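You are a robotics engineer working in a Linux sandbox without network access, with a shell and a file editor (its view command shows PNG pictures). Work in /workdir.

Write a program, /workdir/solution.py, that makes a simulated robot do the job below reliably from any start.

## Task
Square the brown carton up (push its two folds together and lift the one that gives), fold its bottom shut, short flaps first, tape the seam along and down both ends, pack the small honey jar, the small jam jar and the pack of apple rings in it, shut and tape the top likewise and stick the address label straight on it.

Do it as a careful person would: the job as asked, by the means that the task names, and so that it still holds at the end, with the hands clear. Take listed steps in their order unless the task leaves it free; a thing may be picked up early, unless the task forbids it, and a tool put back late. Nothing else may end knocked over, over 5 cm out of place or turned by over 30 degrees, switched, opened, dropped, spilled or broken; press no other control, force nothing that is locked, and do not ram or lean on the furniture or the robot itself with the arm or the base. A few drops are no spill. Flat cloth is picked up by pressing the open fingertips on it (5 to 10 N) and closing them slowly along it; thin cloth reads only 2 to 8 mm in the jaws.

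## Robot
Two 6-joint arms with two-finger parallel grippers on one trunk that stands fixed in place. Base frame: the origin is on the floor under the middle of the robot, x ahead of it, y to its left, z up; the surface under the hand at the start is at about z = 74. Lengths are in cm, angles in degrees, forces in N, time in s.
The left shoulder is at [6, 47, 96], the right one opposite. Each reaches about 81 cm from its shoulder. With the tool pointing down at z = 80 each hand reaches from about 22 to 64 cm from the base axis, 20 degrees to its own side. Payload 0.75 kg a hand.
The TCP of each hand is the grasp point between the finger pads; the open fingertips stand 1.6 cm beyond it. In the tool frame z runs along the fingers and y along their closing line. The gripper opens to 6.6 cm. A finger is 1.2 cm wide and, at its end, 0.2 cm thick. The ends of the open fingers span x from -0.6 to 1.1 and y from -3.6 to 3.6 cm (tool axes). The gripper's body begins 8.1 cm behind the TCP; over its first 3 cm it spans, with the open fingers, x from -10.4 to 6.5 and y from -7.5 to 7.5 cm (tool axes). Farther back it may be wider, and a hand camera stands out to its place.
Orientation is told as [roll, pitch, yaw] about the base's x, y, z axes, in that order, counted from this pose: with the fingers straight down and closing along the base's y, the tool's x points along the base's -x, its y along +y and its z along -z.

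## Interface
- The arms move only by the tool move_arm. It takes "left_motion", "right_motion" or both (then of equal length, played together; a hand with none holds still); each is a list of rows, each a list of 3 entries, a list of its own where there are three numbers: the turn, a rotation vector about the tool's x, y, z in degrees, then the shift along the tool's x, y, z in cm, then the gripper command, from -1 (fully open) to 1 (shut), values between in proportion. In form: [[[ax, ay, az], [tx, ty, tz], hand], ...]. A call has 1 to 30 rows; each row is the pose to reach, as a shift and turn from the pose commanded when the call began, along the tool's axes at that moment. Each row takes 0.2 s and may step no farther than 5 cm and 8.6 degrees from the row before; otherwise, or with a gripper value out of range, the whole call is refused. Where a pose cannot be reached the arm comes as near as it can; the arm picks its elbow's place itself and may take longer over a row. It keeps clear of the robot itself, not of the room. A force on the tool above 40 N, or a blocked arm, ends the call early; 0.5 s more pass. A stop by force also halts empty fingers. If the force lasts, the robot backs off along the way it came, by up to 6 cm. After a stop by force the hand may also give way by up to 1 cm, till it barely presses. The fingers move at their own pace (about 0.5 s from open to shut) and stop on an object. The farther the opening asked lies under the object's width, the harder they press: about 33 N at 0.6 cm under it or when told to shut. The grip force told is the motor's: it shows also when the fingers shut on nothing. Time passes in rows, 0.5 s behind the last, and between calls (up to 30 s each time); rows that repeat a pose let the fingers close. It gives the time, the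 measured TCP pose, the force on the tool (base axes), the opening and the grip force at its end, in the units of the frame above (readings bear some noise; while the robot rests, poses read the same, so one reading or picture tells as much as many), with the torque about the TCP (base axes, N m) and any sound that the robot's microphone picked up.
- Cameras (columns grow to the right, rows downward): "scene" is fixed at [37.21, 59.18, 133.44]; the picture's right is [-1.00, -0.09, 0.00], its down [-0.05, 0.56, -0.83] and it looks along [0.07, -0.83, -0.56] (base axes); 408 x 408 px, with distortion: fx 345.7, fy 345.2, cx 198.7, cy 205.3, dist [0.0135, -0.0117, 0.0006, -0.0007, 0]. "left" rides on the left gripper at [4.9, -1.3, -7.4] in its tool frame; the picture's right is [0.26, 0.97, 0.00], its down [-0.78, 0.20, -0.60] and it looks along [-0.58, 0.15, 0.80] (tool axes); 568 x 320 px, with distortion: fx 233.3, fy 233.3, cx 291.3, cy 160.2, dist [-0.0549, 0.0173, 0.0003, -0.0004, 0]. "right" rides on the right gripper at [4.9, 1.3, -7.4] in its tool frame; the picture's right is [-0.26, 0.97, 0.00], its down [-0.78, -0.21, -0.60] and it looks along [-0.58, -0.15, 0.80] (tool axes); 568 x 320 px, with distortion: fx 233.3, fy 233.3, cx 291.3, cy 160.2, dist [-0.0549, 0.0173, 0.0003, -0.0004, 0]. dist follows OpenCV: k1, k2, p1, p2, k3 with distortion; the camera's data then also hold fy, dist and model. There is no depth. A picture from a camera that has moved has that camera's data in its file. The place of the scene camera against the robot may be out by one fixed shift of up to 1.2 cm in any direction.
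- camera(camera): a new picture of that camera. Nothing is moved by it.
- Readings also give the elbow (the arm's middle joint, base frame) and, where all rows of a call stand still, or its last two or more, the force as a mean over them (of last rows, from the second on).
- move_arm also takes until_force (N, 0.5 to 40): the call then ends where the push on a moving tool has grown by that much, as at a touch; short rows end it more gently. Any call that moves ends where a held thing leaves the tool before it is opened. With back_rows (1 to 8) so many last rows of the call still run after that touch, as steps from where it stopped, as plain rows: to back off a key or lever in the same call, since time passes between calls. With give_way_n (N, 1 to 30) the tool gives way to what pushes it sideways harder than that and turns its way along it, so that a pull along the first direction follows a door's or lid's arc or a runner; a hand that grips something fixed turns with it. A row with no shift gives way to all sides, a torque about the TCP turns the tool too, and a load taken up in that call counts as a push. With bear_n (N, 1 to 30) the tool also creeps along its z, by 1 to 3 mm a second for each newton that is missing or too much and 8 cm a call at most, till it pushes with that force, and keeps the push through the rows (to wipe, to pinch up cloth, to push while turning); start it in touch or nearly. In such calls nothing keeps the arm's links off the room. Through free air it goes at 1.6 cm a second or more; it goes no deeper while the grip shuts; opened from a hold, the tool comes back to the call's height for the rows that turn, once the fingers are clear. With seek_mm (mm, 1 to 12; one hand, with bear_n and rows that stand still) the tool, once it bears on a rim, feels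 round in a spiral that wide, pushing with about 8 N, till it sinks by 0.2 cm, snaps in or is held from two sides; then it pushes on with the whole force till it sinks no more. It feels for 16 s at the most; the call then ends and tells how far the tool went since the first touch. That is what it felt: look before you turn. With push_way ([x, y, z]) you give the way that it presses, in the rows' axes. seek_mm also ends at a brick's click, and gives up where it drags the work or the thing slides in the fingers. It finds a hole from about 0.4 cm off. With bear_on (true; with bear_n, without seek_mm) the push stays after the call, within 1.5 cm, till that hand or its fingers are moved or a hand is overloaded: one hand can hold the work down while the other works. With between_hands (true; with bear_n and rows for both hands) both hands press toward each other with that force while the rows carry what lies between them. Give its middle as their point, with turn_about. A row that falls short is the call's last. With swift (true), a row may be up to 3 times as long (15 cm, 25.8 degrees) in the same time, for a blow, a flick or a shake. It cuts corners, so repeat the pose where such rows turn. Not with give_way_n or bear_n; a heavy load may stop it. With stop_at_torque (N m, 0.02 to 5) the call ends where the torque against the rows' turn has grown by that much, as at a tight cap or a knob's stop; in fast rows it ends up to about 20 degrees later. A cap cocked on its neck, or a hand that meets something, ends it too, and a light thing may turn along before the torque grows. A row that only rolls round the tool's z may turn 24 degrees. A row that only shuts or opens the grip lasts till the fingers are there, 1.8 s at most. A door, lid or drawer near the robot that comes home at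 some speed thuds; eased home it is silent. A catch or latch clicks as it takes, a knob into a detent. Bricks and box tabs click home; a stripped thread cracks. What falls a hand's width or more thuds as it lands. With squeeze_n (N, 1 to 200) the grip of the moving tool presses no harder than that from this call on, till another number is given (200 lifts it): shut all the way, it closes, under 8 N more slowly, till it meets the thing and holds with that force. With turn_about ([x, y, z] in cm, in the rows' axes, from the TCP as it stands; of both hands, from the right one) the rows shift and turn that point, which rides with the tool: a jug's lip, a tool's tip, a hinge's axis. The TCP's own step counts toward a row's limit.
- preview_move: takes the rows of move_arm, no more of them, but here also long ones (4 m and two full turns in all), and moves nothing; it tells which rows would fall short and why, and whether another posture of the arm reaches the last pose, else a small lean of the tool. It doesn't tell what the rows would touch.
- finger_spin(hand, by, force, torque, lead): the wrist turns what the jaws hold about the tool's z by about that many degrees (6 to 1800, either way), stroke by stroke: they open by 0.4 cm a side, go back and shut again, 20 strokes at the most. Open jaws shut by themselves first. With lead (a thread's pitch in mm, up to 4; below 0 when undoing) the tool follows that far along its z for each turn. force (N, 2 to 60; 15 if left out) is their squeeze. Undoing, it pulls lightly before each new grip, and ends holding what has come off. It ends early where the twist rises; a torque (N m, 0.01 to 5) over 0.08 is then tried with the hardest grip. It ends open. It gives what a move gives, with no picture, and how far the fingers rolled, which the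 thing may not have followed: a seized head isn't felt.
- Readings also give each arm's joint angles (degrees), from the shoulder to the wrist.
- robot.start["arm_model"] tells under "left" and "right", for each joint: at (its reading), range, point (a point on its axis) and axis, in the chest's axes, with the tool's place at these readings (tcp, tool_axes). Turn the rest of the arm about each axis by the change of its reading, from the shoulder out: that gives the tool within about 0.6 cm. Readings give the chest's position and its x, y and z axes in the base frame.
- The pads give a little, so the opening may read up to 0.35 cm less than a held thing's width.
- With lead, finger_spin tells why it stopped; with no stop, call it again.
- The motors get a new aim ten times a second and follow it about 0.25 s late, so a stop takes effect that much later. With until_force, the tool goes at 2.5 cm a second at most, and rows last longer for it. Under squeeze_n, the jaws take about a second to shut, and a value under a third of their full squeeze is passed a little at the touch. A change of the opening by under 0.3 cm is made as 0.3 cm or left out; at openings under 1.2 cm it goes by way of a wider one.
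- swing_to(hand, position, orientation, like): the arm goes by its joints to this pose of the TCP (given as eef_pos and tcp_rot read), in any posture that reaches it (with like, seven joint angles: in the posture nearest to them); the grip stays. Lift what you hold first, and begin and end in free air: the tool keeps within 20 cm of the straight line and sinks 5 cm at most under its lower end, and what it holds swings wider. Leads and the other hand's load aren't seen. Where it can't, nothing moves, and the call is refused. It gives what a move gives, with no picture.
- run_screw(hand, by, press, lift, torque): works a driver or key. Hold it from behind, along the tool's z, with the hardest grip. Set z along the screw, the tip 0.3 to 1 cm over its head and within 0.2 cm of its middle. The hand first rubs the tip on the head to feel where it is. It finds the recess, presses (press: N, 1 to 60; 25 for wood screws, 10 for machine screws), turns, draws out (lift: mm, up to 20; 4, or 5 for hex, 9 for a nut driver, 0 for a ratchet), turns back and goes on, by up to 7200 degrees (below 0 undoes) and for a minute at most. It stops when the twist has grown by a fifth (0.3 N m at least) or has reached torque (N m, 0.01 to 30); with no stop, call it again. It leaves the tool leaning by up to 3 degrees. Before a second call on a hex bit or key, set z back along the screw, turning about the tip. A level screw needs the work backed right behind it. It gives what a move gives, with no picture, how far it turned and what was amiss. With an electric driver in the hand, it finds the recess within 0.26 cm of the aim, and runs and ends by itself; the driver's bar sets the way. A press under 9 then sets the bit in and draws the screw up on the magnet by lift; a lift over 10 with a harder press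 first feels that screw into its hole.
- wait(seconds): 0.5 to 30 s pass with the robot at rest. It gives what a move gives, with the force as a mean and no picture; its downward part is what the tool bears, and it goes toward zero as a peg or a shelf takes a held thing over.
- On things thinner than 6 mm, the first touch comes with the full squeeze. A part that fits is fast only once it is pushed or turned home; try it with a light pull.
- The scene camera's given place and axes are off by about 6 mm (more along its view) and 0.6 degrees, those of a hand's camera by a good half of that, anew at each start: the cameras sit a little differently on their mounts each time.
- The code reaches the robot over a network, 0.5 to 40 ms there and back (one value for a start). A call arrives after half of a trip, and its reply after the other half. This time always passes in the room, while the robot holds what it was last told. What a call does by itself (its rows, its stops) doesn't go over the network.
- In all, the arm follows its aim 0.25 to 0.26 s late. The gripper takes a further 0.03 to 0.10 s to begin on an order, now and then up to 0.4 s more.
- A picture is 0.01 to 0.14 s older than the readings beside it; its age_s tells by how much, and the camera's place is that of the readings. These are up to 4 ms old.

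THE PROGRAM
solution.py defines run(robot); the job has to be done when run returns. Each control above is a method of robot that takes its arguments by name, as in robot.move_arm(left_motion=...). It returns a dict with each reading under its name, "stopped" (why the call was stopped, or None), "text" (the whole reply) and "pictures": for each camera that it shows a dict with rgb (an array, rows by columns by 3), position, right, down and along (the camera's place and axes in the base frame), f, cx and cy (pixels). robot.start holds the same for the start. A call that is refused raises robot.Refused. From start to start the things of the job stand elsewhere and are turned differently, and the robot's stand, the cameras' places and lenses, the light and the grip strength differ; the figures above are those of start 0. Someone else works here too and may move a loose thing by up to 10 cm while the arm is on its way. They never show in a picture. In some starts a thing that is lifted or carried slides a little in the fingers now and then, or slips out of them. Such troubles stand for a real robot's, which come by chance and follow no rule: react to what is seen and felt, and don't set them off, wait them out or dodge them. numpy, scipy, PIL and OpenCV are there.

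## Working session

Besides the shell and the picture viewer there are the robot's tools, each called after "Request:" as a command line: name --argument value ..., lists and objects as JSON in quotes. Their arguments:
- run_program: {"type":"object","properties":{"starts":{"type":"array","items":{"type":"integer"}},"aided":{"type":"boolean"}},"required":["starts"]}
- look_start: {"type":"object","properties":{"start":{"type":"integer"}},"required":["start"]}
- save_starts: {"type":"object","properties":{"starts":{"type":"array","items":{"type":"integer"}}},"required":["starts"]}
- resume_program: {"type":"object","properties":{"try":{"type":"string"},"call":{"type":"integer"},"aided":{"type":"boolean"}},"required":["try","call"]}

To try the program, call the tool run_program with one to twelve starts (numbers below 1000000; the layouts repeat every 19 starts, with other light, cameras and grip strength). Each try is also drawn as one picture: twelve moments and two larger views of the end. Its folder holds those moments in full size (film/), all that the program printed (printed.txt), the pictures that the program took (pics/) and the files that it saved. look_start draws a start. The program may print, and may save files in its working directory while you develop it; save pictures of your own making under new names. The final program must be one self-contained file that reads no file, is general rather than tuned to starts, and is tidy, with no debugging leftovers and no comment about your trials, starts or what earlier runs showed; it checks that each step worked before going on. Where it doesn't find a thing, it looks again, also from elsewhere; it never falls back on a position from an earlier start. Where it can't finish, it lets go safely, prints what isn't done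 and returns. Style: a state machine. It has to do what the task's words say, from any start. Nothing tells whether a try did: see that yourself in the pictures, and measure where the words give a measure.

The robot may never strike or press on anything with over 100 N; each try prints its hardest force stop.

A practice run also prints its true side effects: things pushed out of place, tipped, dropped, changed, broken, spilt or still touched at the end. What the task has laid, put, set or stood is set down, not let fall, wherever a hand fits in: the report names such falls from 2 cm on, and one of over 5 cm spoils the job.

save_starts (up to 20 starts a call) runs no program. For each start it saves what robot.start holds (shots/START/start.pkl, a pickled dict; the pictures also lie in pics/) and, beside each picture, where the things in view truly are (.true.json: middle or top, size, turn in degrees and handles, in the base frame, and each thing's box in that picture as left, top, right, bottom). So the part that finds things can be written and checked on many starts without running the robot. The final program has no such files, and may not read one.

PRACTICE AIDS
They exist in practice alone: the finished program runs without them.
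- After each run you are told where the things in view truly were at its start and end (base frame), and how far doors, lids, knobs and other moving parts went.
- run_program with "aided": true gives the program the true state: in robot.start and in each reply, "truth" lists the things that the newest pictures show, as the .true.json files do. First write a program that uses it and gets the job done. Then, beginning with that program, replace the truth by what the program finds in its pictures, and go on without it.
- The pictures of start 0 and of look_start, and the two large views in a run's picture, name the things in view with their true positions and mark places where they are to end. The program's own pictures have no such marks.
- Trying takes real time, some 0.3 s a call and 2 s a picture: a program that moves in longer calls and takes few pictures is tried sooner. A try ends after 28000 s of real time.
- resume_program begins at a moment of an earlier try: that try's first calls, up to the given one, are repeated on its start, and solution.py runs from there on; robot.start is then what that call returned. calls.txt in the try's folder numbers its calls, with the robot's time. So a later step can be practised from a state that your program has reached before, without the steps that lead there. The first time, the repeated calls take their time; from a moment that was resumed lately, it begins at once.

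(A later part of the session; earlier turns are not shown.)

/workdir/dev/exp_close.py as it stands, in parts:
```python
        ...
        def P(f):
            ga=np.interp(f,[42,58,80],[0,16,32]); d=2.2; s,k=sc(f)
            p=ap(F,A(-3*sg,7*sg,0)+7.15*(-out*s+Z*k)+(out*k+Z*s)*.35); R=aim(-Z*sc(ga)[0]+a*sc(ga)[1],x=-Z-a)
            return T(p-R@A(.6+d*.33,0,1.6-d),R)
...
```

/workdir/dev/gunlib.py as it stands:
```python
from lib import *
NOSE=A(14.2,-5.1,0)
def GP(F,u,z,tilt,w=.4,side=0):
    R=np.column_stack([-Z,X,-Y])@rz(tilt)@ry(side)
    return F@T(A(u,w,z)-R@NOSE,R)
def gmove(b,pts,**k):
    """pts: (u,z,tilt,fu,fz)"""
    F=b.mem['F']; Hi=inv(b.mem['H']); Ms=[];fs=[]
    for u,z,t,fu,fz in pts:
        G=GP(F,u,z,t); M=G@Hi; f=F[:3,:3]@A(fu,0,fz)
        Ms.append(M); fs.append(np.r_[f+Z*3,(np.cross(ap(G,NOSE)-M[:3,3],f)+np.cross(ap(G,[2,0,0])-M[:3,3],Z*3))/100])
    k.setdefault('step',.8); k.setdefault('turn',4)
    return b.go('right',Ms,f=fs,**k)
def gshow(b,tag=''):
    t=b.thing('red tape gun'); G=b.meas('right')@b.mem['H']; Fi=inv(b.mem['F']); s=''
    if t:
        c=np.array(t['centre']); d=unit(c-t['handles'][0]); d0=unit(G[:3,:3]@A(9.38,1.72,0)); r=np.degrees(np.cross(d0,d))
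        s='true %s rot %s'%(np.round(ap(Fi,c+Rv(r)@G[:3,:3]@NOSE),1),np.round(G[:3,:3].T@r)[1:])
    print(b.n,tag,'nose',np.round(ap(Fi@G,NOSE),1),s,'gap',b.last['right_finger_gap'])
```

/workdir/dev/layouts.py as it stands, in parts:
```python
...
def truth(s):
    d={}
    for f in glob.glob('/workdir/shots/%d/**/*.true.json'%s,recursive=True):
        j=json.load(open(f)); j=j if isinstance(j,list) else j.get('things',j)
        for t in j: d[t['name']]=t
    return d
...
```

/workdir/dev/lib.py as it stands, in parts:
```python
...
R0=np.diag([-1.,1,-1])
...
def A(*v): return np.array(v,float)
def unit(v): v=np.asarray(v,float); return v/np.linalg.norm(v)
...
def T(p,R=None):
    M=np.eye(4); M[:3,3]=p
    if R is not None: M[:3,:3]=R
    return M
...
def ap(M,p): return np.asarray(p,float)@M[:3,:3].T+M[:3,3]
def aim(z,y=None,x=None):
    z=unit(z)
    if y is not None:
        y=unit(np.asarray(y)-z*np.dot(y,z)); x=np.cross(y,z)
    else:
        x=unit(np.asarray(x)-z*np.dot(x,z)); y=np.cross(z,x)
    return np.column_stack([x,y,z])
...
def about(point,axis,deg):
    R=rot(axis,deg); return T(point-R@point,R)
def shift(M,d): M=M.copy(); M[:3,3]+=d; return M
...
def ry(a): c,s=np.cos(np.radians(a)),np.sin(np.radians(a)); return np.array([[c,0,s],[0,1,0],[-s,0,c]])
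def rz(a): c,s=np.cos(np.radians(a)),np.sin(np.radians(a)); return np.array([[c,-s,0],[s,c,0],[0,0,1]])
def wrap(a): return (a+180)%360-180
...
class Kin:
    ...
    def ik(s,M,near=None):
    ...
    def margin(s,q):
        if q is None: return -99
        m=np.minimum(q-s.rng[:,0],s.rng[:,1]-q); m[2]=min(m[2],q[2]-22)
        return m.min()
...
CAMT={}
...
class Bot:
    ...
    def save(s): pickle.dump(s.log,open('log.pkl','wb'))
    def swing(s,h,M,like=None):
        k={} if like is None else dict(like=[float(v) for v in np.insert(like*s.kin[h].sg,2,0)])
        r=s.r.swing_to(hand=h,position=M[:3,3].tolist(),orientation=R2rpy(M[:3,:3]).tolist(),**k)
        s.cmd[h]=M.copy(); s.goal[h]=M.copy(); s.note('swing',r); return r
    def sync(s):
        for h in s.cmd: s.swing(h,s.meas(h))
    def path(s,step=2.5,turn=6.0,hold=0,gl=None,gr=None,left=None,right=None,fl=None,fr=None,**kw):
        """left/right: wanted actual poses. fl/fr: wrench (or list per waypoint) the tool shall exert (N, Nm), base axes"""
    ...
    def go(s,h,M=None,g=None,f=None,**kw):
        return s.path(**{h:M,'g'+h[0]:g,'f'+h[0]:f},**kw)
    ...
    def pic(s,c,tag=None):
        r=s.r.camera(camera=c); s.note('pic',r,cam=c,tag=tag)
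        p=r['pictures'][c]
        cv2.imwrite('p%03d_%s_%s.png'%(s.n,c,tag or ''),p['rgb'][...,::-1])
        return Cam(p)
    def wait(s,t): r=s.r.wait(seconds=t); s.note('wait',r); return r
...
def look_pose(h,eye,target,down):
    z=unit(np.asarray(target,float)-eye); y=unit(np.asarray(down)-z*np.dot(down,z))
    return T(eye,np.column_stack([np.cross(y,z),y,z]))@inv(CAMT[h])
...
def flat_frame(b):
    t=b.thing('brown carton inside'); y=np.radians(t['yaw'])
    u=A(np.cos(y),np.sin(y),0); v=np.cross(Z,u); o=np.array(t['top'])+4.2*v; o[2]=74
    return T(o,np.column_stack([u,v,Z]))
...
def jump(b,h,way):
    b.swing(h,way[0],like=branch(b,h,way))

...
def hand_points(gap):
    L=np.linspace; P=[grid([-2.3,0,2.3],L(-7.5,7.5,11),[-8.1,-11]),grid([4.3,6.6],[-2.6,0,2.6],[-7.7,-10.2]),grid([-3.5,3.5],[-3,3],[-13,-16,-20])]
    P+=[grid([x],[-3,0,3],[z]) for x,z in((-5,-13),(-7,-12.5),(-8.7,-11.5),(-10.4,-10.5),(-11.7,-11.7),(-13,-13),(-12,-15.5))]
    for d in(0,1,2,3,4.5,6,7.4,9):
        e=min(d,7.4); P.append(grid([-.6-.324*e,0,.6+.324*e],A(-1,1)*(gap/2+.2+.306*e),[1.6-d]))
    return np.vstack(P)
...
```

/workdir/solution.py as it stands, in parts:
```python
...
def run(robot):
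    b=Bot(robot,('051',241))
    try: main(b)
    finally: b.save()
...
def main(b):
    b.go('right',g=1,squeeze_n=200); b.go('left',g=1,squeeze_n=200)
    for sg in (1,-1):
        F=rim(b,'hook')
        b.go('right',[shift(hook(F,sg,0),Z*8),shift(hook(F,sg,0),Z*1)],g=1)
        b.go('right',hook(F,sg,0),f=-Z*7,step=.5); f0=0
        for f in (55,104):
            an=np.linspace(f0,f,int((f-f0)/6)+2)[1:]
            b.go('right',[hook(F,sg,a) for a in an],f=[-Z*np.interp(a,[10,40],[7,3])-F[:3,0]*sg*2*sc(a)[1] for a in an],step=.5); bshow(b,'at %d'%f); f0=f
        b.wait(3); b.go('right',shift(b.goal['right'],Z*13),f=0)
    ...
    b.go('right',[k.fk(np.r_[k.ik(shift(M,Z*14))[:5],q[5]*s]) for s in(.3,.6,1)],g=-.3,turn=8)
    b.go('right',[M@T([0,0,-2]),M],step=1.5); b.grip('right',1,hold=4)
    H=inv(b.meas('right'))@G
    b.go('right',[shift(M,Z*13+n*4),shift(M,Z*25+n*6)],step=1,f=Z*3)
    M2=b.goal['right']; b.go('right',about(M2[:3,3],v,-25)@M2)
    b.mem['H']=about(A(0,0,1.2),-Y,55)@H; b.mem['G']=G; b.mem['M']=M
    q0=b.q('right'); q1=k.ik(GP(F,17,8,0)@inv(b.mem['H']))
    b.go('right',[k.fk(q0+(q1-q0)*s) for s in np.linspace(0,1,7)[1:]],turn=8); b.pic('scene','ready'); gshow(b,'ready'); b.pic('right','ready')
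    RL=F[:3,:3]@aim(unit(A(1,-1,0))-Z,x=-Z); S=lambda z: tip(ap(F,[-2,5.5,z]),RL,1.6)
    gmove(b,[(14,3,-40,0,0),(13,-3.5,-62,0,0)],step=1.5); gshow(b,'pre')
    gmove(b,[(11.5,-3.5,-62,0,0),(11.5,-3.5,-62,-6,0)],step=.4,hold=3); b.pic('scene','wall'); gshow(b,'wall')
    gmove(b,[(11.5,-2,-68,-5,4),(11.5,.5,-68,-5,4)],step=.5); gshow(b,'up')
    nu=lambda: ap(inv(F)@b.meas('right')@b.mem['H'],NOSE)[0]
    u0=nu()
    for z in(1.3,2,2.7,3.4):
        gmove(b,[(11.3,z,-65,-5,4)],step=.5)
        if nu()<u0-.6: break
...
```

Request:
resume_program --try "051_start18" --call 241 --aided true

```text
start 18: the program crashed; ended at 599 s after 53 calls; force stops 0; side effects: parcel back top is still touched; parcel front top is still touched; parcel gun is still touched; picture: runs/052_start18/film.png
truly, at the start (base frame, cm): brown carton middle [45.4, -8.2, 74.2], turned -89.0 degrees; small honey jar middle [47.6, 20.8, 78.2], turned -74.0 degrees; brown carton inside top [41.2, -8.2, 81.3], turned -89.0 degrees; small jam jar middle [40.6, 18.8, 78.2], turned -74.0 degrees; pack of apple rings middle [33.5, 16.8, 78.3], turned -74.0 degrees; address label middle [57.8, 16.5, 81.5], turned -90.0 degrees; brown carton left bottom flap middle [37.3, -5.2, 74.8], turned to 0.0 degrees (shut 90.0, open 0.0); brown carton front bottom flap middle [37.0, -8.3, 74.2], turned to 0.0 degrees (shut 90.0, open 0.0); brown carton back bottom flap middle [37.1, -22.2, 75.1], turned to 0.0 degrees (shut 90.0, open 0.0); brown carton left wall middle [45.3, -5.2, 74.8], turned to 2.0 degrees (shut 90.0, open 0.0); brown carton right bottom flap middle [37.5, -25.3, 74.4], turned to -0.0 degrees (shut 90.0, open 0.0); brown carton back wall middle [45.5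, -22.2, 75.1], turned to 178.0 degrees (shut 90.0, open 0.0); farm goods board middle [40.6, 18.8, 74.4], turned -74.0 degrees; brown carton right wall middle [45.5, -25.2, 74.4], turned to 2.0 degrees (shut 90.0, open 0.0); brown carton left top flap middle [53.3, -5.1, 74.8], turned to 0.0 degrees (shut 90.0, open 0.0); brown carton front top flap middle [53.8, -8.1, 74.2], turned to 0.0 degrees (shut 90.0, open 0.0)
truly, at the end (base frame, cm): address label middle [57.8, 16.5, 81.5], turned -90.0 degrees; brown carton left top flap middle [35.2, -13.6, 83.4], turned to 90.0 degrees (shut 90.0, open 0.0); brown carton left wall middle [32.6, -11.2, 79.0], turned to 89.6 degrees (shut 90.0, open 0.0); red tape gun middle [56.3, -32.9, 105.5], turned -125.0 degrees; brown carton back top flap middle [37.6, -20.8, 83.8], turned to 90.4 degrees (shut 90.0, open 0.0); brown carton front top flap middle [42.5, -15.5, 83.8], turned to 90.3 degrees (shut 90.0, open 0.0); brown carton back wall middle [35.2, -23.4, 79.0], turned to 90.4 degrees (shut 90.0, open 0.0); brown carton back bottom flap middle [37.6, -20.8, 74.2], turned to 90.0 degrees (shut 90.0, open 0.0); brown carton right top flap middle [44.9, -22.7, 83.4], turned to 90.0 degrees (shut 90.0, open 0.0); brown carton right wall middle [47.5, -25.1, 79.0], turned to 89.6 degrees (shut 90.0, open 0.0); farm goods board middle [40.6, 18.8, 74.4], turned -74.0 degrees; label feeder middle [61.3, 16.5, 77.7], turned -90.0 degrees
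truly, parts that move: brown carton left bottom flap turns from 90 (shut) to 0 (open) degrees: 0 at the start, 0 to 89.9 on the way, 89.7 at the end; brown carton front bottom flap turns from 90 (shut) to 0 (open) degrees: 0 at the start, 0 to 90.2 on the way, 90 at the end; brown carton back bottom flap turns from 90 (shut) to 0 (open) degrees: 0 at the start, 0 to 90.2 on the way, 90 at the end; brown carton left wall turns from 90 (shut) to 0 (open) degrees: 2 at the start, 2 to 89.6 on the way, 89.6 at the end; brown carton right bottom flap turns from 90 (shut) to 0 (open) degrees: -0 at the start, -0 to 89.9 on the way, 89.7 at the end; brown carton back wall turns from 90 (shut) to 0 (open) degrees: 178 at the start, 90.4 to 178 on the way, 90.4 at the end; brown carton right wall turns from 90 (shut) to 0 (open) degrees: 2 at the start, 2 to 89.6 on the way, 89.6 at the end; brown carton left top flap turns from 90 (shut) to 0 (open) degrees: 0 at the start, -1.2 to 102.4 on the way, 90 at the end
0.68  0.  ] v [0. 0. 1.]
264 at 48 th90 Bb=90 Fb=90 Lb=90 Rb=90 Bt=1 Ft=74 Lt=94 Rt=88 [ 39.8 -17.9  79. ] u [ 0.73 -0.68 -0.  ] v [ 0. -0.  1.]
265 at 66 th90 Bb=90 Fb=90 Lb=90 Rb=90 Bt=1 Ft=83 Lt=94 Rt=89 [ 39.9 -18.   79. ] u [ 0.73 -0.68  0.  ] v [-0.  0.  1.]
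266 at 82 th90 Bb=90 Fb=90 Lb=90 Rb=90 Bt=1 Ft=90 Lt=94 Rt=90 [ 40.1 -18.1  79. ] u [ 0.73 -0.68  0.  ] v [0. 0. 1.]
270 far th90 Bb=90 Lb=90 Rb=90 Bt=1 Ft=46 Lt=87 Rt=86 [ 40.1 -18.1  79. ] u [ 0.73 -0.68  0.  ] v [0. 0. 1.]
274 at 48 th90 Bb=90 Fb=90 Lb=90 Rb=90 Bt=52 Ft=46 Lt=87 Rt=87 [ 40.1 -18.1  79. ] u [ 0.73 -0.68  0.  ] v [0. 0. 1.]
275 at 66 th90 Bb=90 Fb=90 Lb=90 Rb=90 Bt=72 Ft=46 Lt=88 Rt=88 [ 40.1 -18.1  79. ] u [ 0.73 -0.68  0.  ] v [0. 0. 1.]
276 at 82 th90 Bb=90 Fb=90 Lb=90 Rb=90 Bt=88 Ft=46 Lt=90 Rt=90 [ 40.1 -18.1  79. ] u [ 0.73 -0.68 -0.  ] v [-0. -0.  1.]
279 near th90 Fb=90 Lb=90 Rb=90 Bt=49 Ft=46 Lt=87 Rt=87 [ 40.1 -18.1  79. ] u [ 0.73 -0.68  0.  ] v [0. 0. 1.]
284 touch th90 Bb=90 Bt=61 Ft=65 Lt=88 Rt=88 [ 40.  -18.1  79. ] u [ 0.73 -0.68  0.  ] v [-0.  0.  1.]
285  L p 34.6,-13.0,85.2 e -0.3,0.3,-0.3 r 1,0,0 F 0,-2,32 g3.4 q -69,51,57,24,41,-40
286 held th90 Bb=90 Bt=90 Ft=90 Lt=90 Rt=90 [ 40.  -18.1  79. ] u [ 0.73 -0.68 -0.  ] v [ 0. -0.  1.]
293 ready nose [16.9  0.3  7.8] true [16.9  0.1  7.5] rot [-0.  0.] gap 2.18
Traceback (most recent call last):
  File "solution.py", line 5, in run
    try: main(b)
         ~~~~^^^
  File "solution.py", line 58, in main
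    gmove(b,[(14,3,-40,0,0),(13,-3.5,-62,0,0)],step=1.5); gshow(b,'pre')
    ~~~~~^^^^^^^^^^^^^^^^^^^^^^^^^^^^^^^^^^^^^^^^^^^^^^^
  File "/workdir/dev/gunlib.py", line 13, in gmove
    return b.go('right',Ms,f=fs,**k)
           ~~~~^^^^^^^^^^^^^^^^^^^^^
  File "/workdir/dev/lib.py", line 181, in go
    return s.path(**{h:M,'g'+h[0]:g,'f'+h[0]:f},**kw)
           ~~~~~~^^^^^^^^^^^^^^^^^^^^^^^^^^^^^^^^^^^^
  File "/workdir/dev/lib.py", line 152, in path
    if qn is None or k.margin(qn)<-15 or (qn<k.rng[:,0]).any() or (qn>k.rng[:,1]).any(): raise RuntimeError('unreachable %s %s %s'%(h,M[:3,3],qn))
                                                                                         ^^^^^^^^^^^^^^^^^^^^^^^^^^^^^^^^^^^^^^^^^^^^^^^^^^^^^^^^^
RuntimeError: unreachable right [ 63.31 -39.52  88.01] None
```

```bash
cd /workdir; cp solution.py dev/exp_top.py
python - <<'E'
s=open('solution.py').read()
i=s.index("    b.go('right',g=1,squeeze_n=200)"); j=s.index("    RL=F[:3,:3]@aim(unit(A(1,-1,0))-Z")
s=s[:i]+"    F=b.mem['F']; M=b.mem['M']; n=b.mem['G'][:3,0]; k=b.kin['right']\n"+s[j:]
s=s.replace("('051',241)","('052',293)").replace("(13,-3.5,-62,0,0)","(13,-3.5,-55,0,0)")
open('solution.py','w').write(s)
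E
V=1 python dev/dry.py 052 293 | grep -E "DRY|dry| [LR] p"; head -c 1500 runs/052_start18/printed.txt
```

```text
DRY FAIL [29] RuntimeError('unreachable right [ 62.58 -38.84  87.31] [ -9.48  70.43  28.93  62.56 101.5  -34.53]')
244 hook th90 Bb=90 Fb=90 Rb=90 Bt=1 Ft=2 Lt=-0 Rt=0 [ 39.1 -17.3  79. ] u [ 0.72 -0.7   0.  ] v [0. 0. 1.]
247 at 55 th90 Bb=90 Fb=90 Lb=90 Rb=90 Bt=1 Ft=2 Lt=-0 Rt=52 [ 39.2 -17.1  79. ] u [ 0.73 -0.69  0.  ] v [-0.  0.  1.]
248 at 104 th90 Bb=90 Fb=90 Lb=90 Rb=90 Bt=1 Ft=2 Lt=-0 Rt=100 [ 39.2 -17.1  79. ] u [ 0.72 -0.69  0.  ] v [-0.  0.  1.]
251 hook th90 Bb=90 Fb=90 Rb=90 Bt=1 Ft=2 Lt=-0 Rt=57 [ 39.2 -17.1  79. ] u [ 0.72 -0.69 -0.  ] v [0. 0. 1.]
254 at 55 th90 Bb=90 Fb=90 Lb=90 Rb=90 Bt=1 Ft=2 Lt=57 Rt=57 [ 39.2 -17.1  79. ] u [ 0.72 -0.69 -0.  ] v [0. 0. 1.]
255 at 104 th90 Bb=90 Fb=90 Lb=90 Rb=90 Bt=1 Ft=2 Lt=101 Rt=57 [ 39.2 -17.1  79. ] u [ 0.72 -0.69  0.  ] v [0. 0. 1.]
258 shorts th90 Bb=90 Fb=90 Lb=90 Bt=1 Ft=2 Lt=57 Rt=57 [ 39.2 -17.1  79. ] u [ 0.72 -0.69  0.  ] v [0. 0. 1.]
260 W2 th90 Bb=90 Fb=90 Lb=90 Rb=90 Bt=1 Ft=2 Lt=92 Rt=83 [ 39.8 -17.8  79. ] u [ 0.73 -0.68  0.  ] v [0. 0. 1.]
264 at 48 th90 Bb=90 Fb=90 Lb=90 Rb=90 Bt=1 Ft=74 Lt=94 Rt=88 [ 39.8 -17.9  79. ] u [ 0.73 -0.68 -0.  ] v [ 0. -0.  1.]
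265 at 66 th90 Bb=90 Fb=90 Lb=90 Rb=90 Bt=1 Ft=83 Lt=94 Rt=89 [ 39.9 -18.   79. ] u [ 0.73 -0.68  0.  ] v [-0.  0.  1.]
266 at 82 th90 Bb=90 Fb=90 Lb=90 Rb=90 Bt=1 Ft=90 Lt=94 Rt=90 [ 40.1 -18.1  79. ] u [ 0.73 -0.68  0.  ] v [0. 0. 1.]
270 far th90 Bb=90 Lb=90 Rb=90 Bt=1 Ft=46 Lt=87 Rt=86 [ 40.1 -18.1  79. ] u [ 0.73 -0.68  0.  ] v [0. 0. 1.]
274 at 48 th90 Bb=90 Fb=90 Lb=90 Rb=90 Bt=52 Ft=46 Lt=87 Rt=87 [ 40.1 -18.1  79. ] u [ 0.73 -0.68  0.  ] v [0. 0. 1.]
2
```

```bash
cd /workdir; python - <<'E'
import sys; sys.path.insert(0,'dev')
from layouts import *
d=truth(18); d.update({k:v for k,v in truth(8).items() if 'gun' in k})
for k,t in d.items(): print(k,{a:b for a,b in t.items() if a not in('name','box','foot_top_z')})
log=pickle.load(open('runs/051_start18/log.pkl','rb'))
for t in log[-1]['reply']['truth']:
    if 'top flap' in t['name'] or 'wall' in t['name']: print(t['name'],t['size'],t.get('foot_top_z'))
p=log[-1]['reply']['pictures']['right']; print({k:v for k,v in p.items() if k!='rgb'})
E
ls runs | tr '\n' ' '; python - <<'E'
import cv2,numpy as np,glob
fs=['/workdir/runs/052_start18/'+f for f in __import__('os').listdir('/workdir/runs/052_start18') if 'right_find' in f or 'right_ready' in f]
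cv2.imwrite('/workdir/view/a.png',np.hstack([cv2.resize(cv2.imread(f),None,fx=1.4,fy=1.4,interpolation=cv2.INTER_CUBIC) for f in sorted(fs)]))
E
```

```text
brown carton {'centre': [45.4, -8.2, 74.2], 'size': [20.0, 9.6, 0.4], 'yaw': -89.0, 'tilt': 0}
small honey jar {'centre': [47.6, 20.8, 78.2], 'size': [5.0, 5.0, 6.8], 'yaw': -74.0, 'tilt': 0}
brown carton inside {'top': [41.2, -8.2, 81.3], 'size': [18.8, 12.8], 'yaw': -89.0}
small jam jar {'centre': [40.6, 18.8, 78.2], 'size': [5.0, 5.0, 6.8], 'yaw': -74.0, 'tilt': 0}
pack of apple rings {'centre': [33.5, 16.8, 78.3], 'size': [8.0, 4.5, 7.0], 'yaw': -74.0, 'tilt': 0}
address label {'centre': [57.8, 16.5, 81.5], 'size': [6.4, 9.6, 0.0], 'yaw': -90.0, 'tilt': 0}
brown carton left bottom flap {'centre': [37.3, -5.2, 74.8], 'handles': [[34.6, -7.5, 74.9]], 'moves': 'turns', 'axis': [0.01, -1.0, 0.03], 'pivot': [40.9, -5.2, 74.8], 'now': 0.0, 'shut_open': [90.0, 0.0]}
brown carton front bottom flap {'centre': [37.0, -8.3, 74.2], 'handles': [[34.2, -5.0, 74.2]], 'moves': 'turns', 'axis': [-0.01, 1.0, 0.0], 'pivot': [40.6, -8.2, 74.2], 'now': 0.0, 'shut_open': [90.0, 0.0]}
brown carton back bottom flap {'centre': [37.1, -22.2, 75.1], 'handles': [[34.4, -25.5, 75.1]], 'moves': 'turns', 'axis': [0.01, -1.0, 0.0], 'pivot': [40.7, -22.2, 75.1], 'now': 0.0, 'shut_open': [90.0, 0.0]}
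brown carton left wall {'centre': [45.3, -5.2, 74.8], 'moves': 'turns', 'axis': [-1.0, -0.01, 0.0], 'pivot': [45.4, -12.2, 74.9], 'now': 2.0, 'shut_open': [90.0, 0.0]}
brown carton right bottom flap {'centre': [37.5, -25.3, 74.4], 'handles': [[34.8, -23.0, 74.3]], 'moves': 'turns', 'axis': [-0.01, 1.0, -0.03], 'pivot': [41.1, -25.2, 74.4], 'now': -0.0, 'shut_open': [90.0, 0.0]}
brown carton back wall {'centre': [45.5, -22.2, 75.1], 'moves': 'turns', 'axis': [-1.0, -0.01, 0.0], 'pivot': [45.6, -32.2, 74.9], 'now': 178.0, 'shut_open': [90.0, 0.0]}
farm goods board {'centre': [40.6, 18.8, 74.4], 'size': [10.0, 20.0, 0.8], 'yaw': -74.0, 'tilt': 0}
brown carton right wall {'centre': [45.5, -25.2, 74.4], 'moves': 'turns', 'axis': [-1.0, -0.01, 0.0], 'pivot': [45.5, -18.2, 74.3], 'now': 2.0, 'shut_open': [90.0, 0.0]}
brown carton left top flap {'centre': [53.3, -5.1, 74.8], 'handles': [[56.1, -5.1, 74.8]], 'moves': 'turns', 'axis': [-0.01, 1.0, -0.03], 'pivot': [49.8, -5.1, 74.8], 'now': 0.0, 'shut_open': [90.0, 0.0]}
brown carton front top flap {'centre': [53.8, -8.1, 74.2], 'handles': [[56.5, -8.1, 74.2]], 'moves': 'turns', 'axis': [0.01, -1.0, 0.0], 'pivot': [50.2, -8.1, 74.2], 'now': 0.0, 'shut_open': [90.0, 0.0]}
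red tape gun {'centre': [51.8, -45.4, 76.9], 'size': [30.7, 12.5, 5.8], 'yaw': 0.0, 'tilt': 0, 'handles': [[42.4, -47.2, 76.9]]}
002_start0 003_start0 004_start0 005_start0 006_start0 007_start0 008_start18 009_start18 010_start18 010_start5 011_start18 012_start18 013_start0 014_start18 015_start18 016_start18 017_start18 018_start18 019_start18 020_start18 021_start18 022_start18 023_start18 024_start18 025_start18 026_start18 027_start18 028_start18 029_start18 030_start18 031_start18 032_start18 033_start18 034_start18 035_start18 036_start18 037_start18 038_start18 039_start18 040_start18 041_start18 042_start18 043_start18 044_start18 045_start18 046_start18 047_start18 048_start18 049_start18 050_start18 051_start18 052_start18 Traceback (most recent call last):
  File "<stdin>", line 7, in <module>
KeyError: 'size'
```

View /workdir/view/a.png

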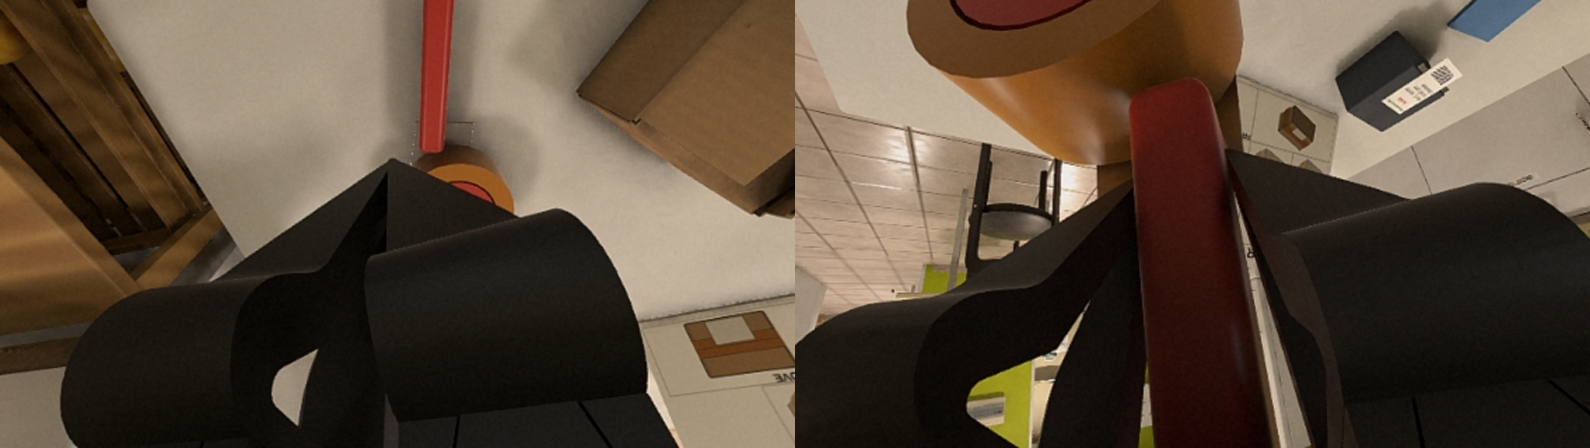

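```bash
cd /workdir; python - <<'E'
import pickle
log=pickle.load(open('runs/051_start18/log.pkl','rb'))
p=log[-1]['reply']['pictures']['right']; print({k:v for k,v in p.items() if k!='rgb'}); print([k for k in log[-1]['reply']]); print([ (e['kind'],list(e['reply'].get('pictures',{}))) for e in log[:6]])
E
du -sh runs | tail -1
```

```text
{'position': array([ 31.79, -29.87, 111.15]), 'right': array([-0.4106,  0.9118,  0.0018]), 'down': array([0.7328, 0.3289, 0.5956]), 'along': array([ 0.5425,  0.2459, -0.8032]), 'f': 233.3, 'cx': 291.3, 'cy': 160.2, 'fy': 233.3, 'dist': array([-0.0549,  0.0173,  0.0003, -0.0004,  0.    ]), 'model': 'radial', 'age_s': 0.111}
['stopped', 'taken', 'truth', 'pictures']
[('pic', ['scene']), ('move', []), ('move', []), ('swing', []), ('move', []), ('move', [])]
486M	runs
```

```bash
cd /workdir; cat > solution.py <<'E'
import sys; sys.path.insert(0,'/workdir/dev')
from lib import *
def run(robot):
    b=Bot(robot); b.wide=60
    try: main(b)
    finally: b.save()
def main(b):
    b.sync(); rng=np.random.default_rng(3)
    park={'left':T([30,42,108],R0),'right':T([30,-42,108],R0)}
    for h in park: jump(b,h,[park[h]])
    b.pic('scene','all'); C=flat_frame(b); c=ap(C,[7,0,0])
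    for h in park:
        k=b.kin[h]; n=0
        while n<16:
            eye=c+rz(rng.uniform(0,360))@ry(rng.uniform(0,50))@Z*rng.uniform(34,44)
            M=look_pose(h,eye,c,rz(rng.uniform(0,360))@X); M=about(eye,(M@CAMT[h])[:3,0],-14)@M
            q=k.ik(M); P=ap(M,hand_points(6.6))
            if q is None or k.margin(q)<8 or abs(q[4])<15 or P[:,2].min()<93 or P[:,0].max()>58 or P[:,0].min()<16: continue
            if rng.random()<.3 and abs(q[3])>20 and q[4]<100: q=wrap(q*A(1,1,1,1,-1,1)+A(0,0,0,180,0,180))
            if k.margin(q)<8: continue
            try: b.swing(h,M,like=q)
            except robot_refused(b): continue
            b.wait(.5); b.pic(h,'cal'); n+=1
            if n%2==0: b.pic('scene',h)
            if n%4==0:
                try: b.go(h,about(M[:3,3],unit(rng.normal(size=3)),6)@shift(M,Z*2)); b.pic(h,'cal')
                except RuntimeError: pass
        jump(b,h,[park[h]])
def robot_refused(b): return b.r.Refused
E
python dev/dry.py 024; cp solution.py dev/sysid3.py
```

```text
dry ok, t=6
```

Request:
run_program --starts '[18,5,13]' --aided true

```text
start 18: the program ran to its end; ended at 137 s after 135 calls; force stops 0; side effects: none; picture: runs/053_start18/film.png
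truly, at the start (base frame, cm): brown carton middle [45.4, -8.2, 74.2], turned -89.0 degrees; small honey jar middle [47.6, 20.8, 78.2], turned -74.0 degrees; brown carton inside top [41.2, -8.2, 81.3], turned -89.0 degrees; small jam jar middle [40.6, 18.8, 78.2], turned -74.0 degrees; pack of apple rings middle [33.5, 16.8, 78.3], turned -74.0 degrees; address label middle [57.8, 16.5, 81.5], turned -90.0 degrees; brown carton left bottom flap middle [37.3, -5.2, 74.8], turned to 0.0 degrees (shut 90.0, open 0.0); brown carton front bottom flap middle [37.0, -8.3, 74.2], turned to 0.0 degrees (shut 90.0, open 0.0); brown carton back bottom flap middle [37.1, -22.2, 75.1], turned to 0.0 degrees (shut 90.0, open 0.0); brown carton left wall middle [45.3, -5.2, 74.8], turned to 2.0 degrees (shut 90.0, open 0.0); brown carton right bottom flap middle [37.5, -25.3, 74.4], turned to -0.0 degrees (shut 90.0, open 0.0); brown carton back wall middle [45.5, -22.2, 75.1], turned to 178.0 degrees (shut 90.0, open 0.0); farm goods board middle [40.6, 18.8, 74.4], turned -74.0 degrees; brown carton right wall middle [45.5, -25.2, 74.4], turned to 2.0 degrees (shut 90.0, open 0.0); brown carton left top flap middle [53.3, -5.1, 74.8], turned to 0.0 degrees (shut 90.0, open 0.0); brown carton front top flap middle [53.8, -8.1, 74.2], turned to 0.0 degrees (shut 90.0, open 0.0)
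truly, at the end (base frame, cm): brown carton middle [45.4, -8.2, 74.2], turned -89.0 degrees; small honey jar middle [47.6, 20.8, 78.2], turned -74.0 degrees; brown carton inside top [41.2, -8.2, 81.3], turned -89.0 degrees; small jam jar middle [40.6, 18.8, 78.2], turned -74.0 degrees; pack of apple rings middle [33.5, 16.8, 78.3], turned -74.0 degrees; address label middle [57.8, 16.5, 81.5], turned -90.0 degrees; red tape gun middle [46.2, -42.2, 76.9], turned -10.0 degrees; brown carton right bottom flap middle [37.5, -25.3, 74.4], turned to -0.0 degrees (shut 90.0, open 0.0); brown carton back bottom flap middle [37.1, -22.2, 75.1], turned to 0.0 degrees (shut 90.0, open 0.0); brown carton right wall middle [45.5, -25.2, 74.4], turned to 2.0 degrees (shut 90.0, open 0.0); brown carton back wall middle [45.5, -22.2, 75.1], turned to 178.0 degrees (shut 90.0, open 0.0); farm goods board middle [40.6, 18.8, 74.4], turned -74.0 degrees; brown carton right top flap middle [53.5, -25.1, 74.4], turned to -0.0 degrees (shut 90.0, open 0.0); brown carton back top flap middle [53.9, -22.1, 75.1], turned to 0.0 degrees (shut 90.0, open 0.0)
truly, parts that move: brown carton left bottom flap turns from 90 (shut) to 0 (open) degrees: 0 at the start, 0 to 0 on the way, 0 at the end; brown carton front bottom flap turns from 90 (shut) to 0 (open) degrees: 0 at the start, 0 to 0 on the way, 0 at the end; brown carton back bottom flap turns from 90 (shut) to 0 (open) degrees: 0 at the start, 0 to 0 on the way, 0 at the end; brown carton left wall turns from 90 (shut) to 0 (open) degrees: 2 at the start, 2 to 2 on the way, 2 at the end; brown carton right bottom flap turns from 90 (shut) to 0 (open) degrees: -0 at the start, -0 to -0 on the way, -0 at the end; brown carton back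 wall turns from 90 (shut) to 0 (open) degrees: 178 at the start, 178 to 178 on the way, 178 at the end; brown carton right wall turns from 90 (shut) to 0 (open) degrees: 2 at the start, 2 to 2 on the way, 2 at the end; brown carton left top flap turns from 90 (shut) to 0 (open) degrees: 0 at the start, 0 to 0 on the way, 0 at the end

start 5: the program ran to its end; ended at 150 s after 133 calls; force stops 0; side effects: none; picture: runs/053_start5/film.png
truly, at the start (base frame, cm): brown carton middle [53.9, -19.5, 74.2], turned -92.0 degrees; small honey jar middle [51.8, 6.0, 78.2], turned -119.0 degrees; brown carton inside top [49.7, -19.4, 81.3], turned -92.0 degrees; small jam jar middle [45.4, 9.5, 78.2], turned -119.0 degrees; pack of apple rings middle [39.0, 13.1, 78.3], turned -119.0 degrees; address label middle [63.1, 9.8, 81.5], turned -111.0 degrees; brown carton front bottom flap middle [45.5, -19.3, 74.2], turned to 0.0 degrees (shut 90.0, open 0.0); brown carton left bottom flap middle [46.0, -16.3, 74.8], turned to 0.0 degrees (shut 90.0, open 0.0); brown carton back bottom flap middle [45.1, -33.3, 75.1], turned to 0.0 degrees (shut 90.0, open 0.0); brown carton left wall middle [53.9, -16.5, 74.8], turned to 2.0 degrees (shut 90.0, open 0.0); brown carton back wall middle [53.5, -33.5, 75.1], turned to 178.0 degrees (shut 90.0, open 0.0); brown carton left top flap middle [61.9, -16.8, 74.8], turned to 0.0 degrees (shut 90.0, open 0.0); brown carton front top flap middle [62.2, -19.8, 74.2], turned to 0.0 degrees (shut 90.0, open 0.0); brown carton back top flap middle [61.9, -33.8, 75.1], turned to 0.0 degrees (shut 90.0, open 0.0); red tape gun middle [50.6, -53.7, 76.9], turned 2.0 degrees; farm goods board middle [45.4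, 9.5, 74.4], turned -119.0 degrees
truly, at the end (base frame, cm): brown carton middle [53.9, -19.5, 74.2], turned -92.0 degrees; small honey jar middle [51.8, 6.0, 78.2], turned -119.0 degrees; brown carton inside top [49.7, -19.4, 81.3], turned -92.0 degrees; small jam jar middle [45.4, 9.5, 78.2], turned -119.0 degrees; pack of apple rings middle [39.0, 13.1, 78.3], turned -119.0 degrees; address label middle [63.1, 9.8, 81.5], turned -111.0 degrees; brown carton back bottom flap middle [45.1, -33.3, 75.1], turned to 0.0 degrees (shut 90.0, open 0.0); red tape gun middle [50.6, -53.7, 76.9], turned 2.0 degrees; brown carton back wall middle [53.5, -33.5, 75.1], turned to 178.0 degrees (shut 90.0, open 0.0); brown carton front bottom flap middle [45.5, -19.3, 74.2], turned to 0.0 degrees (shut 90.0, open 0.0); brown carton left bottom flap middle [46.0, -16.3, 74.8], turned to 0.0 degrees (shut 90.0, open 0.0)
truly, parts that move: brown carton front bottom flap turns from 90 (shut) to 0 (open) degrees: 0 at the start, 0 to 0 on the way, 0 at the end; brown carton left bottom flap turns from 90 (shut) to 0 (open) degrees: 0 at the start, 0 to 0 on the way, 0 at the end; brown carton back bottom flap turns from 90 (shut) to 0 (open) degrees: 0 at the start, 0 to 0 on the way, 0 at the end; brown carton left wall turns from 90 (shut) to 0 (open) degrees: 2 at the start, 2 to 2 on the way, 2 at the end; brown carton back wall turns from 90 (shut) to 0 (open) degrees: 178 at the start, 178 to 178 on the way, 178 at the end; brown carton left top flap turns from 90 (shut) to 0 (open) degrees: 0 at the start, 0 to 0 on the way, 0 at the end; brown carton front top flap turns from 90 (shut) to 0 (open) degrees: 0 at the start, 0 to 0 on the way, 0 at the end; brown carton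 back top flap turns from 90 (shut) to 0 (open) degrees: 0 at the start, 0 to 0 on the way, 0 at the end

start 13: the program ran to its end; ended at 138 s after 135 calls; force stops 0; side effects: none; picture: runs/053_start13/film.png
truly, at the start (base frame, cm): brown carton middle [44.7, -8.0, 74.2], turned -107.0 degrees; small honey jar middle [31.6, 25.7, 78.2], turned 45.0 degrees; brown carton inside top [40.7, -6.8, 81.3], turned -107.0 degrees; small jam jar middle [36.8, 20.5, 78.2], turned 45.0 degrees; pack of apple rings middle [42.0, 15.3, 78.3], turned 45.0 degrees; address label middle [57.9, 17.6, 81.5], turned -91.0 degrees; brown carton left bottom flap middle [37.9, -2.8, 74.8], turned to 0.0 degrees (shut 90.0, open 0.0); brown carton front bottom flap middle [36.7, -5.5, 74.2], turned to 0.0 degrees (shut 90.0, open 0.0); farm goods board middle [36.8, 20.5, 74.4], turned 45.0 degrees; brown carton left wall middle [45.6, -5.1, 74.8], turned to 2.0 degrees (shut 90.0, open 0.0); brown carton back bottom flap middle [32.6, -18.9, 75.1], turned to 0.0 degrees (shut 90.0, open 0.0); brown carton back wall middle [40.6, -21.4, 75.1], turned to 178.0 degrees (shut 90.0, open 0.0); brown carton left top flap middle [53.2, -7.4, 74.8], turned to 0.0 degrees (shut 90.0, open 0.0); brown carton front top flap middle [52.7, -10.4, 74.2], turned to 0.0 degrees (shut 90.0, open 0.0); brown carton back top flap middle [48.6, -23.8, 75.1], turned to 0.0 degrees (shut 90.0, open 0.0); label feeder middle [61.4, 17.5, 77.7], turned -91.0 degrees
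truly, at the end (base frame, cm): brown carton middle [44.7, -8.0, 74.2], turned -107.0 degrees; small honey jar middle [31.6, 25.7, 78.2], turned 45.0 degrees; brown carton inside top [40.7, -6.8, 81.3], turned -107.0 degrees; small jam jar middle [36.8, 20.5, 78.2], turned 45.0 degrees; pack of apple rings middle [42.0, 15.3, 78.3], turned 45.0 degrees; address label middle [57.9, 17.6, 81.5], turned -91.0 degrees; red tape gun middle [45.8, -41.6, 76.9], turned 18.0 degrees; brown carton right wall middle [39.7, -24.3, 74.4], turned to 2.0 degrees (shut 90.0, open 0.0); brown carton right bottom flap middle [32.1, -21.9, 74.4], turned to -0.0 degrees (shut 90.0, open 0.0); brown carton back wall middle [40.6, -21.4, 75.1], turned to 178.0 degrees (shut 90.0, open 0.0); brown carton back bottom flap middle [32.6, -18.9, 75.1], turned to 0.0 degrees (shut 90.0, open 0.0); farm goods board middle [36.8, 20.5, 74.4], turned 45.0 degrees; brown carton back top flap middle [48.6, -23.8, 75.1], turned to 0.0 degrees (shut 90.0, open 0.0)
truly, parts that move: brown carton left bottom flap turns from 90 (shut) to 0 (open) degrees: 0 at the start, 0 to 0 on the way, 0 at the end; brown carton front bottom flap turns from 90 (shut) to 0 (open) degrees: 0 at the start, 0 to 0 on the way, 0 at the end; brown carton left wall turns from 90 (shut) to 0 (open) degrees: 2 at the start, 2 to 2 on the way, 2 at the end; brown carton back bottom flap turns from 90 (shut) to 0 (open) degrees: 0 at the start, 0 to 0 on the way, 0 at the end; brown carton back wall turns from 90 (shut) to 0 (open) degrees: 178 at the start, 178 to 178 on the way, 178 at the end; brown carton left top flap turns from 90 (shut) to 0 (open) degrees: 0 at the start, 0 to 0 on the way, 0 at the end; brown carton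 front top flap turns from 90 (shut) to 0 (open) degrees: 0 at the start, 0 to 0 on the way, 0 at the end; brown carton back top flap turns from 90 (shut) to 0 (open) degrees: 0 at the start, 0 to 0 on the way, 0 at the end
```

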